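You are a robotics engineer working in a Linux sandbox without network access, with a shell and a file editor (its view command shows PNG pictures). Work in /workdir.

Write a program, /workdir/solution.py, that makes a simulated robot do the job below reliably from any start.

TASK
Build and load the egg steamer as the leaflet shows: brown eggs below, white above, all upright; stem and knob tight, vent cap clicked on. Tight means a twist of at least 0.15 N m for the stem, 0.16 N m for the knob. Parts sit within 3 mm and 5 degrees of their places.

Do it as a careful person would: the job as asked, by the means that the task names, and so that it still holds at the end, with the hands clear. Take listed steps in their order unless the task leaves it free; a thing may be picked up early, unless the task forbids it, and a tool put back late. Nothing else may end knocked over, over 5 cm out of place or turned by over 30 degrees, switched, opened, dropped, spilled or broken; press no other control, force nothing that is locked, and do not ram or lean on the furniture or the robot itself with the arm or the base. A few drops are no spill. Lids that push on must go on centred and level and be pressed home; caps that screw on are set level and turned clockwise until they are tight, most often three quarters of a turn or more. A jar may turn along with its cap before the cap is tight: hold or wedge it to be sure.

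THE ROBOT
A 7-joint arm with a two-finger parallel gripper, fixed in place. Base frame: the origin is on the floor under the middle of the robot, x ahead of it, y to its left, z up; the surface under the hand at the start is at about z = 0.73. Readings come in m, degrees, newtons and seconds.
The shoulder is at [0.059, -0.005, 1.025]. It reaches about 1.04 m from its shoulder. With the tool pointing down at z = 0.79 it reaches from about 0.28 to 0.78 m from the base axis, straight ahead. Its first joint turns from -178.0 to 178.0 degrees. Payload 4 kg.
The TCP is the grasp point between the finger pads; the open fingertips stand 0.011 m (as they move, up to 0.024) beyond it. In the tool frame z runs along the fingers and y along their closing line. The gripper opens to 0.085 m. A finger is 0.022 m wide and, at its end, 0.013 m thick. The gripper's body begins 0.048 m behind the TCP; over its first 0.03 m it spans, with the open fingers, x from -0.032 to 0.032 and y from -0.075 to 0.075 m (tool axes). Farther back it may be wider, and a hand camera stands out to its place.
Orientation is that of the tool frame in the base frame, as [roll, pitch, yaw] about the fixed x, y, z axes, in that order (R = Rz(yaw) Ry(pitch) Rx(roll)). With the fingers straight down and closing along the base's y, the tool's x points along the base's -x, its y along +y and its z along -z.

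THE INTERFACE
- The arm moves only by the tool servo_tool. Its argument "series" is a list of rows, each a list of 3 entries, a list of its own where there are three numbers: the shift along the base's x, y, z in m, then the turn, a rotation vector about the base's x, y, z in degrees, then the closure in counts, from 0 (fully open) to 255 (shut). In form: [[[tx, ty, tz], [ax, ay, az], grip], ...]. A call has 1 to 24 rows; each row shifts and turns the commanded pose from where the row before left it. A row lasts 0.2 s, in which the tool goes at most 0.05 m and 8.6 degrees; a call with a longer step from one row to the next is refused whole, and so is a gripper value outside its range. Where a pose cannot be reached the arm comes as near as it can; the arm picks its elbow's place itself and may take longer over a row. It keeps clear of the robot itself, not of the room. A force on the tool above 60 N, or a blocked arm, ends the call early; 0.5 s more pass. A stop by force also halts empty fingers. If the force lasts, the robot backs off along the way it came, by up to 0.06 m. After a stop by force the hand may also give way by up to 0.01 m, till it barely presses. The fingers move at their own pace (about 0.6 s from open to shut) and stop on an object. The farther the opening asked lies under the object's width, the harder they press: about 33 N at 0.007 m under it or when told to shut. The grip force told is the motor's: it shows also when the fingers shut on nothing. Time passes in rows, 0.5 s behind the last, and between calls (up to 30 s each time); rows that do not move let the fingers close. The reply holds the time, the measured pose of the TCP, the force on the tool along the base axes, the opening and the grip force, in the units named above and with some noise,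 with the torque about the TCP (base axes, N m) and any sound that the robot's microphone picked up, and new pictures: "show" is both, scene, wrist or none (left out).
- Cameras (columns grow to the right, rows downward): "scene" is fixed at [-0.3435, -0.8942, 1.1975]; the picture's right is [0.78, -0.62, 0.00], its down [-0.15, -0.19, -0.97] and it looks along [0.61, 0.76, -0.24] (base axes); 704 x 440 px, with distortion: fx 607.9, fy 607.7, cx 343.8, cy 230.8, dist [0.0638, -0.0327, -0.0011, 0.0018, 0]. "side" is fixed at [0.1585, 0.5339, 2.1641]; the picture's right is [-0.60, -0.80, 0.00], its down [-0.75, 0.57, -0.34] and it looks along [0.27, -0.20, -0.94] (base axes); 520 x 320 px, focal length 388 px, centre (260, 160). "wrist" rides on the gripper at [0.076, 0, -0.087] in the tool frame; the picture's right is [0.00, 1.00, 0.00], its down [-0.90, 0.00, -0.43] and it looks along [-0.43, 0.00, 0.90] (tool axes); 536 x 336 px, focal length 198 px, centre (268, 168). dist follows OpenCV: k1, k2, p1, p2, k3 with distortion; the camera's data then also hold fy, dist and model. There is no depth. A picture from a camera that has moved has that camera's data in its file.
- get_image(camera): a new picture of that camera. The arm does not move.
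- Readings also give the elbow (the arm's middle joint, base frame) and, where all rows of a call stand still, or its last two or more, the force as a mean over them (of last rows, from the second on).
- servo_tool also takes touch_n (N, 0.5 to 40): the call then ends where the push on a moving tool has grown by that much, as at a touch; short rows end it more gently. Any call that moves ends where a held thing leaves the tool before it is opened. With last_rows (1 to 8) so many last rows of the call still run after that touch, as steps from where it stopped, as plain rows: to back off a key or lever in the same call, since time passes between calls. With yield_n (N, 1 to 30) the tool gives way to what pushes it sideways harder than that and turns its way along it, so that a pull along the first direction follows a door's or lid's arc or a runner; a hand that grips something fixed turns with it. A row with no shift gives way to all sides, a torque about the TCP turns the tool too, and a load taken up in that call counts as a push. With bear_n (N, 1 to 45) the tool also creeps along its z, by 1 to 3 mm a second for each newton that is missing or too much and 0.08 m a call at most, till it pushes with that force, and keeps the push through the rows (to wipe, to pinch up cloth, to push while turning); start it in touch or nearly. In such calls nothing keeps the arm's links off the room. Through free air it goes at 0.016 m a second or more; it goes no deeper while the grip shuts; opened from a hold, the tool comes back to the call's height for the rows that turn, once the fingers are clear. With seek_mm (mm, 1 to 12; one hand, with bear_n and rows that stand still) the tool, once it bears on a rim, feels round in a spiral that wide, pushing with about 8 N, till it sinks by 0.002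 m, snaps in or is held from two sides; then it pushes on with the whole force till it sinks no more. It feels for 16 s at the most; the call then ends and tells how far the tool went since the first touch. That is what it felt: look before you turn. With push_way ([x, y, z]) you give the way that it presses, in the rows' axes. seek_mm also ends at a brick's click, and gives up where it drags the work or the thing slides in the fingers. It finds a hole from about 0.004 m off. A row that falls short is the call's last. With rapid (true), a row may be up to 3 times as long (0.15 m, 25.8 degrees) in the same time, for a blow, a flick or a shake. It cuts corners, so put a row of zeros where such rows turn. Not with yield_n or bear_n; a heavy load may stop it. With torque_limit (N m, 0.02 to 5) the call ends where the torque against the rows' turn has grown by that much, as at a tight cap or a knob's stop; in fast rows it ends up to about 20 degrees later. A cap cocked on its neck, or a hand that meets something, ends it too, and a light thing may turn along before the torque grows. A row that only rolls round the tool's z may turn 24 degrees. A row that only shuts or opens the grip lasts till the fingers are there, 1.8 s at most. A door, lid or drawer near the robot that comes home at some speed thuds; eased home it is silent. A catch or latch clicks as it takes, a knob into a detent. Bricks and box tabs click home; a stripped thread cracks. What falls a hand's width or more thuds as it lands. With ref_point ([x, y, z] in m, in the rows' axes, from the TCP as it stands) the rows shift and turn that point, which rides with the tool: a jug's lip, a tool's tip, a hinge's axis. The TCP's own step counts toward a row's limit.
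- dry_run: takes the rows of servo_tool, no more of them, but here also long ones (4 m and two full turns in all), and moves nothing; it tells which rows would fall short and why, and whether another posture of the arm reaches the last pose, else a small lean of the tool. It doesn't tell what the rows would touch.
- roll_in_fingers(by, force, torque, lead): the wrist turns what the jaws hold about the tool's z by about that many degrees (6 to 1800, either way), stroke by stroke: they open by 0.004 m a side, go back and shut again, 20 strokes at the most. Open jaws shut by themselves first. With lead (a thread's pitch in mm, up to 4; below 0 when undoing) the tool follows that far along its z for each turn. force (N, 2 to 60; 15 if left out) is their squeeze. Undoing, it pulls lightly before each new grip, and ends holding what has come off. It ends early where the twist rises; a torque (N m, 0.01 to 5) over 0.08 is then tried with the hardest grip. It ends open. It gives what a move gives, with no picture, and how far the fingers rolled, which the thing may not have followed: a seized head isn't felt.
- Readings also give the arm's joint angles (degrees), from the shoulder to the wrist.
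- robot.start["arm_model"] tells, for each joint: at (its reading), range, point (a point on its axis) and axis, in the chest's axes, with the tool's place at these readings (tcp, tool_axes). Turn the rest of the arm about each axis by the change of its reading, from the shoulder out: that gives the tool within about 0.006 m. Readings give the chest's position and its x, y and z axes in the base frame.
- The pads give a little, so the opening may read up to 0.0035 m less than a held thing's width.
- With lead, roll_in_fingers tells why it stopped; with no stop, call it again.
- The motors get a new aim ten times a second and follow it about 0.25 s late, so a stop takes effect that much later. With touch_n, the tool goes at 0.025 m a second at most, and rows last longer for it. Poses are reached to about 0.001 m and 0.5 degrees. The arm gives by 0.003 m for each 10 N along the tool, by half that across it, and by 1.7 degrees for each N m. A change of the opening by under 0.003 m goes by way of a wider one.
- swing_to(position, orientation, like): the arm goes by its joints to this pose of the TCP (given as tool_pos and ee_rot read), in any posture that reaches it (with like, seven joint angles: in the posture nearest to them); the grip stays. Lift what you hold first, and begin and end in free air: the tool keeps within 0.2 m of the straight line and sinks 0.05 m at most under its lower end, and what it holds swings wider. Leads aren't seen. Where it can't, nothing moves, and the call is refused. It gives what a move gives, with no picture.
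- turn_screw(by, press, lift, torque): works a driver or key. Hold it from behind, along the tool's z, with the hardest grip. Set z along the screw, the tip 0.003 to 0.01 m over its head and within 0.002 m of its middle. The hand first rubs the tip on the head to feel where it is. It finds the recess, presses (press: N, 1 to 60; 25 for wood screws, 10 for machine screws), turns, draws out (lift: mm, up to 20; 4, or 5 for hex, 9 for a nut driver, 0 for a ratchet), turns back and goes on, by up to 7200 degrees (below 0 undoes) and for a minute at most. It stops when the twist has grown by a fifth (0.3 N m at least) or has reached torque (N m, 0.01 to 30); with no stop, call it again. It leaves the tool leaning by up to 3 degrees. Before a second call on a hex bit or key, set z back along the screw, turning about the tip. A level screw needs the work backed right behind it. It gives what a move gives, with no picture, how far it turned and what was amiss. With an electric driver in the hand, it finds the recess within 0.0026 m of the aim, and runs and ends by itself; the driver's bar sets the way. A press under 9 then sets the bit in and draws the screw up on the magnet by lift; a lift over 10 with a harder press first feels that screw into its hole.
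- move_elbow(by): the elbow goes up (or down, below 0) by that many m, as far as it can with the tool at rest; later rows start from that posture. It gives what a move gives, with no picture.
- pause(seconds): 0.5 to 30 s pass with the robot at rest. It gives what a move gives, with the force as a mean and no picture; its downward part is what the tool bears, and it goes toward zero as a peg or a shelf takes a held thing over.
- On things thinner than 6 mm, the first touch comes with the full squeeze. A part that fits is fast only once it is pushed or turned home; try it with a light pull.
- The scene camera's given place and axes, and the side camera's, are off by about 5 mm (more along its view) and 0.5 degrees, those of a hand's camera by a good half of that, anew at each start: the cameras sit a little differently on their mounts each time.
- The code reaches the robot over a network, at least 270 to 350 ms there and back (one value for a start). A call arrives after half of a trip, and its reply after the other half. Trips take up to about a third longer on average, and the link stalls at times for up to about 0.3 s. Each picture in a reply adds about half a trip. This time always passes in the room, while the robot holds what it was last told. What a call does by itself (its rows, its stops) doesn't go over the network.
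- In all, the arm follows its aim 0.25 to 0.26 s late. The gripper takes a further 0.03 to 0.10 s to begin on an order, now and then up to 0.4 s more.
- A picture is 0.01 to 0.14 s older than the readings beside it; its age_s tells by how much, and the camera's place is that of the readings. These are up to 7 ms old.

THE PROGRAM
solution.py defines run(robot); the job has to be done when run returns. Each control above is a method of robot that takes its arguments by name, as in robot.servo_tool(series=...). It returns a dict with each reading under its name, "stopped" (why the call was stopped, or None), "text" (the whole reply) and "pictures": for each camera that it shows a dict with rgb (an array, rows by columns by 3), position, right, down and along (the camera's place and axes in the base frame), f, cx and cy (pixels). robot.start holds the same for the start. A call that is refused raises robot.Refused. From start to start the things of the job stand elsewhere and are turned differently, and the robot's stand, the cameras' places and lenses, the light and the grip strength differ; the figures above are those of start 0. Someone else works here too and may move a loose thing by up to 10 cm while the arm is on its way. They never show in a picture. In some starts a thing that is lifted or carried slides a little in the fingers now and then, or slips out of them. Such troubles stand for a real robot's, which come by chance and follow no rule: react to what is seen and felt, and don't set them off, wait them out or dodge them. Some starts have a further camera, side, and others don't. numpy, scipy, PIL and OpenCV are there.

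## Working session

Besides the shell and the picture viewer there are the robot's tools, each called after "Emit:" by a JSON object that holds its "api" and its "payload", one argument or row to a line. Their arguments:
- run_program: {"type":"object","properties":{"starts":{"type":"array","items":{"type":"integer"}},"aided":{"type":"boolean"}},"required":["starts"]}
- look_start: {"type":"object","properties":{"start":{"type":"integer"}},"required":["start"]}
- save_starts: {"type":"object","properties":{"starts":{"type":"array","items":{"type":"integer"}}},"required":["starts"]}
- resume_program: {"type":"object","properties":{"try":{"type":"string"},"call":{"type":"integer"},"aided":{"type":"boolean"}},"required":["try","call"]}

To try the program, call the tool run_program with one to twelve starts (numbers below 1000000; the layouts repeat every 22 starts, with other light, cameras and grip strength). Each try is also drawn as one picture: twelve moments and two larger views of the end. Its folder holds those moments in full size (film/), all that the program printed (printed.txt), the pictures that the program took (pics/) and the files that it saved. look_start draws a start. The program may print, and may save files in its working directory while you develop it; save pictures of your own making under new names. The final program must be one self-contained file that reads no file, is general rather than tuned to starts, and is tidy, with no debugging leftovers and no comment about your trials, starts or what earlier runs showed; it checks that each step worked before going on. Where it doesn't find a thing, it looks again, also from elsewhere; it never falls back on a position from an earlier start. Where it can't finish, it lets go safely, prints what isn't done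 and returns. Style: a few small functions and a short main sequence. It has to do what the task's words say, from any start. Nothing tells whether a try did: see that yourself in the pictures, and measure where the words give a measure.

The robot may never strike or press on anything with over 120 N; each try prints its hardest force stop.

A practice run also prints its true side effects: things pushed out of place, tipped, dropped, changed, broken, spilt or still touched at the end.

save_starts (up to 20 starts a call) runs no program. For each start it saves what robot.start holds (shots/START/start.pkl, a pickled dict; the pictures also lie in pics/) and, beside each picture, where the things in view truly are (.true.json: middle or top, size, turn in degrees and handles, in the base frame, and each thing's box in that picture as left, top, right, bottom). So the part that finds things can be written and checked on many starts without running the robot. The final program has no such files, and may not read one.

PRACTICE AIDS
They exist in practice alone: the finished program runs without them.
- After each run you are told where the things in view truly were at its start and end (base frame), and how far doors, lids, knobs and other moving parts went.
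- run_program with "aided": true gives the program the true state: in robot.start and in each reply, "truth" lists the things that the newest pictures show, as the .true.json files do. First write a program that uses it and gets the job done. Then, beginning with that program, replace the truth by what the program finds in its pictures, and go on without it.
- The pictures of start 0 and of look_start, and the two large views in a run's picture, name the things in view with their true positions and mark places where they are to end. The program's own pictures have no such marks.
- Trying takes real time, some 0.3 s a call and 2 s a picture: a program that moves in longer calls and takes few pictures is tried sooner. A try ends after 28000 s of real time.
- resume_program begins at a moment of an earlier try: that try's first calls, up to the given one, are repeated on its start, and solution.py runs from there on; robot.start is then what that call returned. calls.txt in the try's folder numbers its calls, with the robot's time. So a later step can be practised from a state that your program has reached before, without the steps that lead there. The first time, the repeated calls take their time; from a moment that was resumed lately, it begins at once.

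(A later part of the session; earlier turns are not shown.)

```bash
cd /workdir && cat build.sh && wc -l src/*.py && cat src/job.py
```

```text
#!/bin/bash
# ./build.sh [final]
cd /workdir; cat src/arm.py src/shapes.py src/vision.py src/job.py > solution.py
[ "$1" = final ] || cat src/debug.py >> solution.py
python3 -c "import solution" && wc -l solution.py
  181 src/arm.py
   42 src/collect.py
   85 src/debug.py
   31 src/exp1.py
   10 src/exp2.py
    9 src/faults.py
  620 src/job.py
  135 src/shapes.py
  221 src/vision.py
 1334 total


# ---------------------------------------------------------------- handling

CEILING = 0.185   # over the table: nothing that stands on it reaches this high
HOLDER = 0.02     # the height of the egg holder
LIFT = 0.06       # the upright part of every approach
SLANT = 55        # degrees between the fingers and a part up to which it can be set on
SPARE = 0.016     # how much wider than a thing the fingers open


def limit(cost):
    """Leaves small costs as they are and makes those over 1 prohibitive."""
    return cost + 100 * max(cost - 1, 0)


def adopt(things, measured):
    for thing, new in zip(things, measured):
        thing.pos, thing.axes = new.pos, new.axes
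    return True


class Cell:
    """The arm, what it holds and what is known of the table."""

    def __init__(self, robot):
        self.arm, self.camera = Arm(robot), Camera()
        self.things, self.built, self.overview = [], [], []
        self.held = self.in_hand = self.source = None
        self.bumps = []   # the closing lines with which the fingers have just met something

    def loose(self, kind):
        return [thing for thing in self.things if thing.kind is kind and thing not in self.built]

    def besides(self, things):
        return [other for other in self.things if other not in things and other is not self.held]

    def base(self):
        """The uppermost large part of the steamer."""
        return [thing for thing in self.built if thing.kind in LARGE][-1]

    def in_steamer(self, thing):
        return np.linalg.norm((thing.pos - self.base().pos)[:2]) < 0.1

    def group(self, thing):
        """The thing and those that move with it."""
        return [thing] + [other for other in self.built if other is not thing and thing in self.built]

    def note_hold(self, thing):
        self.in_hand = Thing(thing.kind, (thing.pos - self.arm.pos) @ self.arm.axes, self.arm.axes.T @ thing.axes)

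    def carried(self):
        """The held thing where the hand now has it."""
        arm, thing = self.arm, self.held
        if arm.reply["finger_force"] < 3:
            raise Trouble(f"the {thing.kind.name} has left the fingers")
        thing.pos, thing.axes = arm.pos + arm.axes @ self.in_hand.pos, arm.axes @ self.in_hand.axes
        return thing

    def picture(self):
        arm = self.arm
        picture = arm.robot.get_image(camera="wrist")["pictures"]["wrist"]
        return View(picture, self.camera, [arm.pos + piece @ arm.axes.T for piece in finger_pieces(arm.width)])

    # ---- free travel

    def cruise(self, load=None):
        """The height of the TCP at which the hand and its load, or the load to come, clear everything."""
        floor = max([self.camera.table] + [thing.pos[2] for thing in self.besides([]) if thing.kind is DOME])
        load = load or self.held
        return floor + CEILING + (load.kind.grip[1] + 0.04 if load else 0.025)

    def raised(self, pos, axes, load=None):
        """The place at cruising height behind the tool."""
        return pos + axes[:, 2] * min((self.cruise(load) - pos[2]) / axes[2, 2], 0)

    def travel(self, pos, axes):
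        """Up, across and down along the tool's axis to a pose in free air."""
        arm = self.arm
        start, end = (self.raised(arm.pos, arm.axes), arm.axes), (self.raised(pos, axes), axes)
        arm.move(route((arm.pos, arm.axes), start) + route(start, end))
        if abs(arm.reply["joint angles"][2]) > 40 or np.linalg.norm(arm.pos - end[0]) > 0.03:
            arm.swing(*end)
        arm.go(pos, axes)

    def withdraw(self):
        self.arm.go(self.arm.pos + LIFT * UP, within=0.02)

    def look(self, target, heading, side):
        """A picture with the target to one side, the camera turned by `heading` from outward."""
        height, poses = max(self.cruise(), target[2] + 0.12), []
        for tilt in range(0, 45, 10):
            axes = hand_axes(azimuth(target) + heading, tilt, azimuth(target))
            ray, pos = axes @ [-0.1, side, 1.0], target - axes @ CAMERA
            poses.append((pos + ray * (height - pos[2]) / ray[2], axes, tilt / 200))
        pos, axes, _ = min(poses, key=lambda pose: strain(*pose[:2]) + pose[2])
        self.travel(pos, axes)
        return self.picture().past([self.carried()] if self.held else [])

    # ---- finding things

    def find(self, kind, views, known, least, middle=(0.2, 0.0), extent=0.9):
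        """Loose things of this kind besides the known ones: on the table or, for eggs, on the upper rack."""
        heights, found = [self.camera.table + (0.026 if kind in EGGS else 0)], []
        if kind in EGGS:
            heights += [seats(rack)[0][2] for rack in self.built if rack.kind is RACK][1:]
        for height in heights:
            model = Thing(kind, np.append(middle, height), np.eye(3))
            found += [things[0] for things in search([model], views, known + found, extent, least)]
        return found

    def missing(self):
        """The kinds of the things that are not yet known, once for each such thing."""
        known = [thing.kind for thing in self.things]
        return [kind for kind in LARGE + SMALL for _ in range(kind.count - known.count(kind))]

    def stock_up(self, views):
        for kind in dict.fromkeys(self.missing()):
            self.things += self.find(kind, views, self.besides([]), kind.seen)[:self.missing().count(kind)]

    def hunt(self):
        """Looks over the work area, from one place after another, until every thing is known."""
        angles = [azimuth(thing.pos) for thing in self.things] or [-45.0, 45.0]
        angles, self.overview = np.linspace(min(angles) - 5, max(angles) + 5, 5), []
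        for radius, height, tilt in ((0.5, 0.35, 25), (0.42, 0.26, 8), (0.64, 0.33, 25)):
            angles = angles[::-1]
            for angle in angles:
                self.travel(radius * level(angle) + [*SHOULDER[:2], self.camera.table + height], hand_axes(angle, tilt))
                self.overview.append(self.picture())
            self.stock_up(self.overview)
            if not self.missing():
                return
        raise Trouble("not found: " + ", ".join(kind.name for kind in self.missing()))

    def survey(self):
        """Finds the table's colour and height, the camera's true mount and all the parts."""
        arm, camera, views, self.things = self.arm, self.camera, [], []
        arm.go(np.append(arm.pos[:2], max(arm.pos[2], 1.06)))
        for angle in np.arange(75.0, -76.0, -30.0):
            arm.swing(0.45 * level(angle) + [*SHOULDER[:2], 1.15], hand_axes(angle, 27))
            views.append(self.picture())
        racks = self.find(RACK, views, [], RACK.seen / 2)
        if not racks:
            raise Trouble("no rack in sight")
        rack = min(racks[:2], key=lambda thing: np.hypot(*thing.pos[:2]))
        views += [self.look(rack.pos, *place) for place in ((-90, -0.4), (-90, 0.4), (0, 0), (90, -0.4), (90, 0.4))]
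        quality, (rack,) = fit([rack], views, [0.01, 0.01, 0.01, 0, 0, 5], (), (8, 5, 3, 2, 1.5, 1.5), camera)
        if quality < 0.7:
            raise Trouble("the camera could not be checked against a rack")
        around = [sample(view.rgb, view.project(rack.place(lathe((0.1, 0))))) for view in views[-5:]]
        camera.table, camera.table_colour = rack.pos[2], np.median(np.vstack(around), 0)
        for view in views:
            view.sort_colours()
        self.stock_up(views)
        self.hunt()
        self.overview += views
        self.built = self.loose(PAN)

    def measure(self, things, views, loose, lenience=1.0):
        """Fits the things, as one body, near where they were; tells whether they were seen there."""
        quality, fitted = fit(things, views, loose, self.besides(things))
        return quality > lenience * min(thing.kind.seen for thing in things) and adopt(things, fitted)

    def update(self, thing, views):
        """Finds the thing where it was or else nearby; tells whether it was seen."""
        group = self.group(thing)
        if self.measure(group, views, looseness(thing.kind)):
            return True
        known, least = self.besides(group), min(part.kind.seen for part in group)
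        if thing in self.built:
            found = search(group, views, known, 0.15, least)
        else:
            found = [[other] for other in self.find(thing.kind, views, known, least, thing.pos[:2], 0.15)]
        return bool(found) and adopt(group, found[0])

    def locate(self, thing):
        """Finds the thing and its neighbours anew from close by; returns the views."""
        sides, views = (0.9, -0.9) if self.held and self.held.kind in (RACK, DOME) else (0.4, -0.4), []
        for heading in (0, 70, -70):
            views += [self.look(thing.centre(), heading, side) for side in sides]
            if self.update(thing, views):
                for other in self.besides(self.built + [thing]):
                    if other.gap(thing.pos) < 0.15 and all(view.shows(other) for view in views):
                        self.update(other, views)
                return views
        if thing not in self.built:
            self.things.remove(thing)
        raise Trouble(f"the {thing.kind.name} is not to be seen")

    def tell_ends(self, thing):
        """Looks at a lying part from both ends to learn which of them is its foot."""
        heading = wrap(bearing(thing.axes[:, 2]) + 90 - azimuth(thing.pos), 180)
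        views = [self.look(thing.centre(), heading, side) for side in (0.8, -0.8)]
        self.update(thing, views)
        other = Thing(thing.kind, 2 * thing.centre() - thing.pos, thing.axes * [1, -1, -1])
        light = [sum(sample(view.rgb, view.project(way.place(way.kind.mark * UP[None]))).sum() for view in views)
                 for way in (thing, other)]
        if light[1] < light[0]:
            adopt([thing], [other])
        return views

    def confirm(self, thing, views):
        """A last look before the hand goes down: at how the held thing sits, and whether this one has stayed."""
        view, group, before = self.picture(), self.group(thing), thing.pos
        if self.held:
            self.check_hold(view)
            view = view.past([self.carried()])
        seen = self.measure(group, [view], looseness(thing.kind, 0.002, 1), 0.75)
        if not seen or np.linalg.norm(thing.pos - before) > 0.004:
            raise Trouble(f"the {thing.kind.name} is not where it was")
        self.measure(group, views + [view], looseness(thing.kind, 0.003, 4))
        if thing.kind in LARGE and len(group) > 1:
            self.measure([thing], views + [view], looseness(thing.kind, 0.001, 1), 0.65)

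    def check_hold(self, view):
        """Measures how the thing now sits between the fingers, in which it may have slid or, an egg, turned."""
        arm, best = self.arm, 0.4
        thing = seen = self.carried()
        loose, reaches = [0.002, 0.0005, 0.002, 2, 3, 1], (12, 8, 5, 3, 2, 1.5)
        for slide in box((0, 0.007, -0.007), (0,), (0, 0.007, -0.007, 0.014)):
            guess = moved([thing], arm.axes @ slide, np.eye(3))
            quality, (fitted,) = fit(guess, [view], loose, reaches=reaches, frame=arm.axes)
            if quality > best:
                best, seen = quality + 0.1, believed(fitted, thing.axes[:, 2], 5)
            best = max(best, 0.5)
        if thing.kind in EGGS or np.linalg.norm(view.project(seen.centre()) - view.project(thing.centre())) > 3:
            self.note_hold(seen)

    # ---- picking and placing

    def awkward(self, load, pos, axes, obstacles):
        """The cost of a low pose: the arm's strain on the way up from it and how near the hand comes to things."""
        hand = pos + hand_points(load.kind.grip[0] + SPARE) @ axes.T
        gap = min([thing.gap(hand).min() for thing in obstacles] + [1.0])
        reach = max(strain(p, axes) for p in (pos, pos + LIFT * UP, self.raised(pos + LIFT * UP, axes, load)))
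        return limit(reach) + limit(max(0.016 - gap, 0) ** 2 / 0.012**2)

    def obstacles(self, thing, pos):
        """What the hand must keep clear of with the thing at `pos`; what lies right under that does not count."""
        return [other for other in self.besides([thing]) if other.gap(pos) < 0.2
                and (other.kind in EGGS or np.linalg.norm((other.pos - pos)[:2]) > 0.01)]

    def clutter(self, thing, pos, axes, views):
        """The cost of a grasp for those of the hand's lowest points that no view shows to lie in free air."""
        width, _, floor = thing.kind.grip
        hand = pos + hand_points(width + SPARE) @ axes.T
        cost = 5 * blocked(views, "low", hand[np.argsort(hand[:, 2])[:200]])
        if thing.pos[2] + floor < self.camera.table + HOLDER:
            tips = pos + footprint(width + SPARE) @ axes.T
            cost += 15 * (blocked(views, "flat", tips) - blocked(views, "low", tips))
        return cost

    def plan_grasp(self, thing, views):
        """The way of the hand that suits the arm, the neighbours and whatever else is seen to stand there."""
        axis, obstacles, plans = thing.axes[:, 2], self.obstacles(thing, thing.pos), []
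        for heading in bearing(axis) + np.arange(0.0, 360.0, 10.0):
            for tilt in range(-40, 41, 10):
                axes = hand_axes(heading, tilt)
                pos = grasp_point(thing, axes)
                slant = between(axes[:, 2], -axis)
                cost = (tilt / 60) ** 2 + (slant / 60) ** 2 + 40 * (axes[:, 1] @ axis) ** 2
                cost += 10 * (slant > SLANT and thing.kind not in EGGS)
                cost += 2 * sum(abs(axes[:, 1] @ line) > 0.85 for line in self.bumps)
                plans.append((cost + self.awkward(thing, pos, axes, obstacles), pos, axes))
        if not self.in_steamer(thing):
            plans = [(cost + self.clutter(thing, pos, axes, self.overview + views), pos, axes)
                     for cost, pos, axes in sorted(plans, key=lambda plan: plan[0])[:80]]
        cost, _, axes = min(plans, key=lambda plan: plan[0])
        if cost > 40:
            raise Trouble(f"there is no room to take the {thing.kind.name}")
        return axes

    def reach(self, thing, axes, views):
        """Brings the open fingers round the thing; less deep where they keep meeting something."""
        arm = self.arm
        arm.fingers(thing.kind.grip[0] + SPARE)
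        self.travel(grasp_point(thing, axes) + LIFT * UP, axes)
        self.confirm(thing, views)
        pos = grasp_point(thing, arm.axes) + 0.006 * (len(self.bumps) > 1) * UP
        touched = arm.feel(pos + 0.003 * UP, 5)
        if not touched:
            arm.settle(pos)
        if touched or arm.force() > 2.5:
            self.bumps.append(arm.axes[:, 1])
            raise Trouble(f"the hand met something at the {thing.kind.name}")
        self.bumps = []

    def clasp(self, kind, squeeze=0.008):
        arm = self.arm
        arm.fingers(kind.grip[0] - (0.0045 if kind in EGGS else squeeze))
        if arm.reply["finger_force"] < 5 or abs(arm.width - kind.grip[0]) > 0.004:
            raise Trouble(f"the fingers did not get the {kind.name}")

    def fetch(self, kind):
        """Takes a loose thing of this kind into the hand, unless one is there already."""
        if self.held:
            return self.carried()
        if not self.loose(kind):
            self.hunt()
        arm, thing = self.arm, min(self.loose(kind), key=lambda thing: np.hypot(*thing.pos[:2]) - (thing.tilt() > 15))
        views = self.locate(thing)
        if kind not in EGGS and thing.tilt() > 45:
            views += self.tell_ends(thing)
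        self.reach(thing, self.plan_grasp(thing, views), views)
        self.clasp(kind)
        self.held, self.source = thing, (arm.pos, arm.axes)
        self.note_hold(believed(thing, UP, 5 if self.in_steamer(thing) else 8))
        self.in_hand.pos -= self.in_hand.place(kind.grip[1] * UP) * [0, 1, 0]
        arm.go(arm.pos + LIFT * UP)
        if kind not in EGGS and between(arm.axes[:, 2], -self.carried().axes[:, 2]) > SLANT:
            self.put_back(-90 * np.sign(wrap(bearing(arm.axes[:, 0]) - azimuth(arm.pos))))
            raise Trouble(f"the {kind.name} had to be turned for a better grip")
        return self.carried()

    def upright(self, yaw, part=1.0):
        """Axes of the hand that stand the held thing upright, or a part of the way, and turn it to `yaw`."""
        thing = self.carried()
        lean = spin(part * turn_onto(thing.axes[:, 2], UP))
        return spin((yaw - bearing((lean @ thing.axes)[:, 0])) * UP) @ lean @ self.arm.axes

    def plan_place(self, seats, yaws, parts=(1.0,)):
        """The best of the seats for the held thing, the way of the hand there and how much of its tilt that undoes."""
        thing, plans = self.carried(), []
        steepest = 43 if thing.kind in EGGS else SLANT
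        for index, seat in enumerate(seats):
            obstacles = self.obstacles(thing, seat)
            for part in parts:
                for yaw in yaws:
                    axes, left = self.upright(yaw, part), (1 - part) * thing.tilt()
                    cost = (left > 0) + left / 20 + max(between(axes[:, 2], -UP) - steepest, 0)
                    cost += np.linalg.norm(turn_of(axes @ self.arm.axes.T)) / 1000
                    if thing.kind is WHITE:   # it is hard to see against the floor
                        cost += 0.5 * max(axes[:, 0] @ level(azimuth(seat)), 0)
                    cost += self.awkward(thing, seat - axes @ self.in_hand.pos, axes, obstacles)
                    plans.append((cost, index, axes, part))
        cost, *plan = min(plans, key=lambda plan: plan[0], default=[np.inf])
        if cost > 40:
            raise Trouble(f"there is no room to set the {thing.kind.name} down")
        return plan

    def release(self):
        self.arm.fingers(self.carried().kind.grip[0] + SPARE)
        self.held = None

    def recover(self):
        """Gets the hand clear after a step has failed, and looks for what has fallen from it."""
        arm, fallen = self.arm, None
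        if self.held and arm.reply["finger_force"] < 3:
            fallen, self.held = self.held, None
        if not self.held:
            arm.fingers(min(arm.width + 0.01, 0.085))
        if arm.pos[2] < self.cruise() - 0.02:
            self.withdraw()
        if fallen:
            fallen.pos = np.append(arm.pos[:2], self.camera.table - 0.03)
            self.locate(fallen)

    def put_back(self, turn=0.0):
        """Sets the held thing down where it came from."""
        pos, axes = self.source
        self.travel(pos + LIFT * UP, spin(turn * UP) @ axes)
        self.arm.feel(pos - 0.01 * UP, 3, 0.002)
        self.release()
        self.withdraw()

    def stand_clear(self):
        """Leaves the hand empty and above everything."""
        if self.held:
            self.put_back()
        self.recover()
        self.arm.go(self.raised(self.arm.pos, self.arm.axes), within=0.03)


# ---------------------------------------------------------------- the steps of the leaflet

def misturn(cell, rack):
    """The turn that lines the rack up with the pan, allowing for how far tightening will drag it along."""
    drag = 2.5 if any(thing.kind is STEM for thing in cell.built) else 0.4
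    return wrap(bearing(cell.built[0].axes[:, 0]) + drag - bearing(rack.axes[:, 0]), RACK.period)


def set_on(cell, kind, top, seat):
    """Lowers a part over the steamer's middle from the height `top` to the height `seat` over its base part."""
    arm, base, pan = cell.arm, cell.base(), cell.built[0]
    views = cell.locate(base)
    thing = cell.fetch(kind)
    yaws = bearing(pan.axes[:, 0]) + np.arange(0.0, 360.0, kind.period or 15)
    _, axes, _ = cell.plan_place([base.place(seat * UP)], yaws)
    spot = base.place((top + 0.03) * UP) - axes @ cell.in_hand.pos
    if kind in (RACK, DOME):
        spot = cell.raised(spot, axes)
        beside = [spot + side * (spot[2] + 0.09 - base.pos[2]) * axes[:, 1] for side in (0.7, -0.7)]
        spot = min(beside, key=lambda pos: limit(strain(pos, axes)) + np.linalg.norm(pos - arm.pos))
    cell.travel(spot, axes)
    cell.confirm(base, views)
    axes = cell.upright(bearing(cell.carried().axes[:, 0]) + (misturn(cell, thing) if kind is RACK else 0))
    if kind in (RACK, DOME):
        arm.go(np.append((base.pos - axes @ cell.in_hand.pos)[:2], spot[2]), axes)
    arm.go(base.place((top + 0.006) * UP) - axes @ cell.in_hand.pos, axes)
    arm.settle(base.place((top + 0.003) * UP), cell.in_hand.pos)
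    lower(cell, base.pos[2] + seat)
    cell.release()
    thing.axes = spin(bearing(thing.axes[:, 0]) * UP)
    cell.built.append(thing)
    try:
        verify(cell, base, seat, 0.005)
    except Trouble:
        cell.built.remove(thing)
        raise


def lower(cell, height):
    """Lowers the held part and pushes it lightly down to this height; where it is caught, feels round for its seat."""
    arm = cell.arm

    def above():
        return cell.carried().pos[2] - height

    for allowed, push in ((0, {}), (0.002, {}), (0.0025, dict(seek_mm=3)), (0.0035, None)):
        if not arm.feel(arm.pos - (above() + 0.012) * UP, 3, 0.0015):
            break
        if 0 < allowed < abs(above()):
            cell.check_hold(cell.picture())
        if abs(above()) < allowed:
            return
        if push is not None:
            arm.stay(3, bear_n=8, push_way=[0, 0, -1], **push)
            arm.move([(arm.pos + 0.003 * UP, arm.axes)])
    caught_by_thread = cell.held.kind in (STEM, KNOB) and arm.feel(arm.pos + 0.012 * UP, 2.5, 0.0006)
    if not (caught_by_thread and arm.feel(arm.pos - 0.02 * UP, 3, 0.001)):
        raise Trouble(f"the {cell.held.kind.name} did not come to rest in its place")


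def inspect(cell):
    """Measures the steamer from all round; returns the views."""
    base = cell.base()
    views = [cell.look(base.centre(), heading, side) for heading in (-60, 60) for side in (0.5, -0.5)]
    if not cell.update(base, views):
        raise Trouble("the steamer is not to be seen")
    for thing in (cell.built[0], base):
        cell.measure([thing], views, [0.001, 0.001, 0, 0, 0, 3], 0.65)
    return views


def verify(cell, base, height, within):
    """Withdraws the hand and checks that the part set on last is seen at this height over `base`."""
    part = cell.built[-1]
    part.pos = base.place(height * UP)
    cell.withdraw()
    seen = cell.measure([part], inspect(cell), looseness(part.kind, 0.002, 3), 0.65)
    if not seen or abs(part.pos[2] - base.pos[2] - height) > within:
        raise Trouble(f"the {part.kind.name} is not in its place")


def align(cell):
    """Turns the rack that was set on last until its holes lie toward the pan's handles as the leaflet shows."""
    arm, rack = cell.arm, cell.base()
    for allowed in (1.3, 1.3, 1.6, 2.0, 2.5):
        views = inspect(cell)
        turn = misturn(cell, rack)
        if abs(turn) < allowed:
            return
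        cell.reach(rack, hand_axes(azimuth(rack.pos)), views)
        cell.clasp(RACK)
        arm.go(arm.pos, spin(turn * UP) @ arm.axes)
        rack.axes = spin(turn * UP) @ rack.axes
        arm.fingers(RACK.grip[0] + SPARE)
        cell.withdraw()
    raise Trouble("the rack does not stay in line with the pan")


def centre(cell):
    """Shifts the dome until it stands in the middle of the pan."""
    arm, pan, dome = cell.arm, cell.built[0], cell.base()
    for allowed in (0.0018, 0.0018, 0.002, 0.0022, 0.0025):
        views = inspect(cell)
        if np.linalg.norm((dome.pos - pan.pos)[:2]) < allowed:
            return
        cell.reach(dome, hand_axes(azimuth(dome.pos)), views)
        cell.clasp(DOME)
        arm.settle(np.append(pan.pos[:2], arm.pos[2] + 0.004))
        arm.feel(arm.pos - 0.015 * UP, 3, 0.001)
        arm.fingers(DOME.grip[0] + SPARE)
        cell.withdraw()
    raise Trouble("the dome does not stay in the middle of the pan")


def tighten(cell, torque):
    """Runs the part that was set on last down its thread, then twists it tight while pressing the pan down."""
    arm, part = cell.arm, cell.built[-1]
    cell.reach(part, hand_axes(azimuth(part.pos)), cell.locate(cell.base()))
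    for _ in range(5):
        if arm.read(arm.robot.roll_in_fingers(by=1800, force=15, torque=0.08, lead=1.25)):
            cell.clasp(part.kind, 0.012)
            arm.stay(3, bear_n=9)
            twist = [(arm.pos, spin(-angle * UP) @ arm.axes) for angle in range(1, 25)]
            stopped = arm.follow(twist, torque_limit=torque)
            arm.fingers(part.kind.grip[0] + SPARE)
            if stopped and "torque" in stopped:
                return verify(cell, cell.base(), 0.022, 0.003)
            torque = max(torque - 0.02, 0.19)
    raise Trouble(f"the {part.kind.name} did not get tight")


def seats(rack):
    return [rack.place(hole + 0.0138 * UP) for hole in HOLES]


def seat_egg(cell, kind):
    """Sets an egg into a free hole of the upper rack so far, as upright as the hand can."""
    arm, rack = cell.arm, cell.base()
    views = cell.locate(rack)
    egg = cell.fetch(kind)
    free = [k for k, seat in enumerate(seats(rack)) if all(other.gap(seat) > 0.01 for other in cell.besides([]))]
    parts = (1.0, 0.9, 0.8, 0.7, 0.6, 0.5, 0.4) if egg.tilt() > 15 else (1.0,)
    index, axes, part = cell.plan_place([seats(rack)[k] for k in free], np.arange(0.0, 360.0, 15.0), parts)
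    cell.travel(seats(rack)[free[index]] + LIFT * UP - axes @ cell.in_hand.pos, axes)
    cell.confirm(rack, views)
    if part == 1.0:
        axes = cell.upright(bearing(cell.carried().axes[:, 0]))
    lean = axes @ cell.in_hand.axes[:, 2]
    seat = seats(rack)[free[index]] + 0.0046 * lean[2] * lean * [1, 1, 0]
    arm.go(seat + 0.02 * UP - axes @ cell.in_hand.pos, axes)
    if not arm.feel(seat + 0.005 * UP - arm.axes @ cell.in_hand.pos, 3, 0.002):
        arm.settle(seat + 0.003 * UP, cell.in_hand.pos)
    if not arm.feel(arm.pos - 0.012 * UP, 2, 0.0006) or np.linalg.norm(cell.carried().pos - seat) > 0.007:
        cell.check_hold(cell.picture())
        raise Trouble(f"the {kind.name} did not come to rest in its hole")
    arm.stay(10, bear_n=6, push_way=[0, 0, -1], yield_n=1)   # the hole centres the egg
    cell.release()
    if part == 1.0:
        cell.built.append(egg)
    cell.withdraw()


def load_eggs(cell, kind):
    """Fills the upper rack so far with eggs, and sets those anew that do not stand upright in their holes."""
    def eggs():
        return [thing for thing in cell.built if thing.kind is kind]

    for allowed in (4.5, 4.5, 4.5, 5.0, 5.5, 6.0):
        for _ in range(8):
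            if len(eggs()) < kind.count:
                attempt(cell, seat_egg, kind)
        views = inspect(cell)
        for egg in eggs():
            seen = cell.measure([egg], views, looseness(kind, 0.003))
            offset = min(np.linalg.norm(egg.pos - seat) for seat in seats(cell.base()))
            if not seen or egg.tilt() > allowed or offset > 0.003:
                cell.built.remove(egg)
        if len(eggs()) == kind.count:
            return
    raise Trouble(f"the {kind.name}s do not all stand upright")


def press_cap(cell):
    """Presses the cap home with the shut fingertips; if it is not heard to snap, tries it with a light pull."""
    arm, cap = cell.arm, cell.built[-1]
    axes, top = hand_axes(azimuth(cap.pos)), cap.place((0.015 + fingertip(0.0)) * UP)
    cell.travel(top + 0.03 * UP, axes)
    arm.fingers(0.0)
    arm.settle(top + 0.004 * UP)
    if not arm.feel(top - 0.022 * UP, 18, 0.0012) or abs(arm.pos[2] - top[2]) > 0.005:
        raise Trouble("the vent cap is not on the dome")
    cell.withdraw()
    if "snap" not in arm.heard:
        cell.reach(cap, axes, [])
        cell.clasp(CAP)
        start, before = arm.pos, arm.force()
        arm.feel(start + 0.003 * UP, 8, 0.0005)
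        pull = before - arm.force()
        arm.feel(start - 0.002 * UP, 5, 0.0005)
        arm.fingers(CAP.grip[0] + SPARE)
        cell.withdraw()
        if pull < 1.2:
            raise Trouble("the vent cap has not clicked on")


STEPS = [
    ("finding the parts", Cell.survey),
    ("lower rack", set_on, RACK, 0.054, 0.02),
    ("lining up the lower rack", align),
    ("stem", set_on, STEM, 0.034, 0.026),
    ("tightening the stem", tighten, 0.24),
    ("brown eggs", load_eggs, BROWN),
    ("upper rack", set_on, RACK, 0.1, 0.067),
    ("lining up the upper rack", align),
    ("knob", set_on, KNOB, 0.033, 0.029),
    ("tightening the knob", tighten, 0.21),
    ("white eggs", load_eggs, WHITE),
    ("dome", set_on, DOME, 0.049, -0.065),
    ("centring the dome", centre),
    ("vent cap", set_on, CAP, 0.16, 0.1535),
    ("pressing the vent cap home", press_cap),
    ("checking the dome", centre),
]


def attempt(cell, step, *details):
    """Does a step; where it fails, gets the hand clear and tries again."""
    for failures in range(5):
        try:
            if failures:
                cell.recover()
            return step(cell, *details)
        except (Trouble, cell.arm.robot.Refused) as trouble:
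            print(f"Setback: {trouble}")
    raise Defeat


def run(robot):
    cell, todo = Cell(robot), list(STEPS)
    with suppress(Defeat):
        while todo:
            attempt(cell, *todo[0][1:])
            todo.pop(0)
    if todo:
        print("Not done:", ", ".join(step[0] for step in todo))
    with suppress(Defeat):
        attempt(cell, Cell.stand_clear)
```

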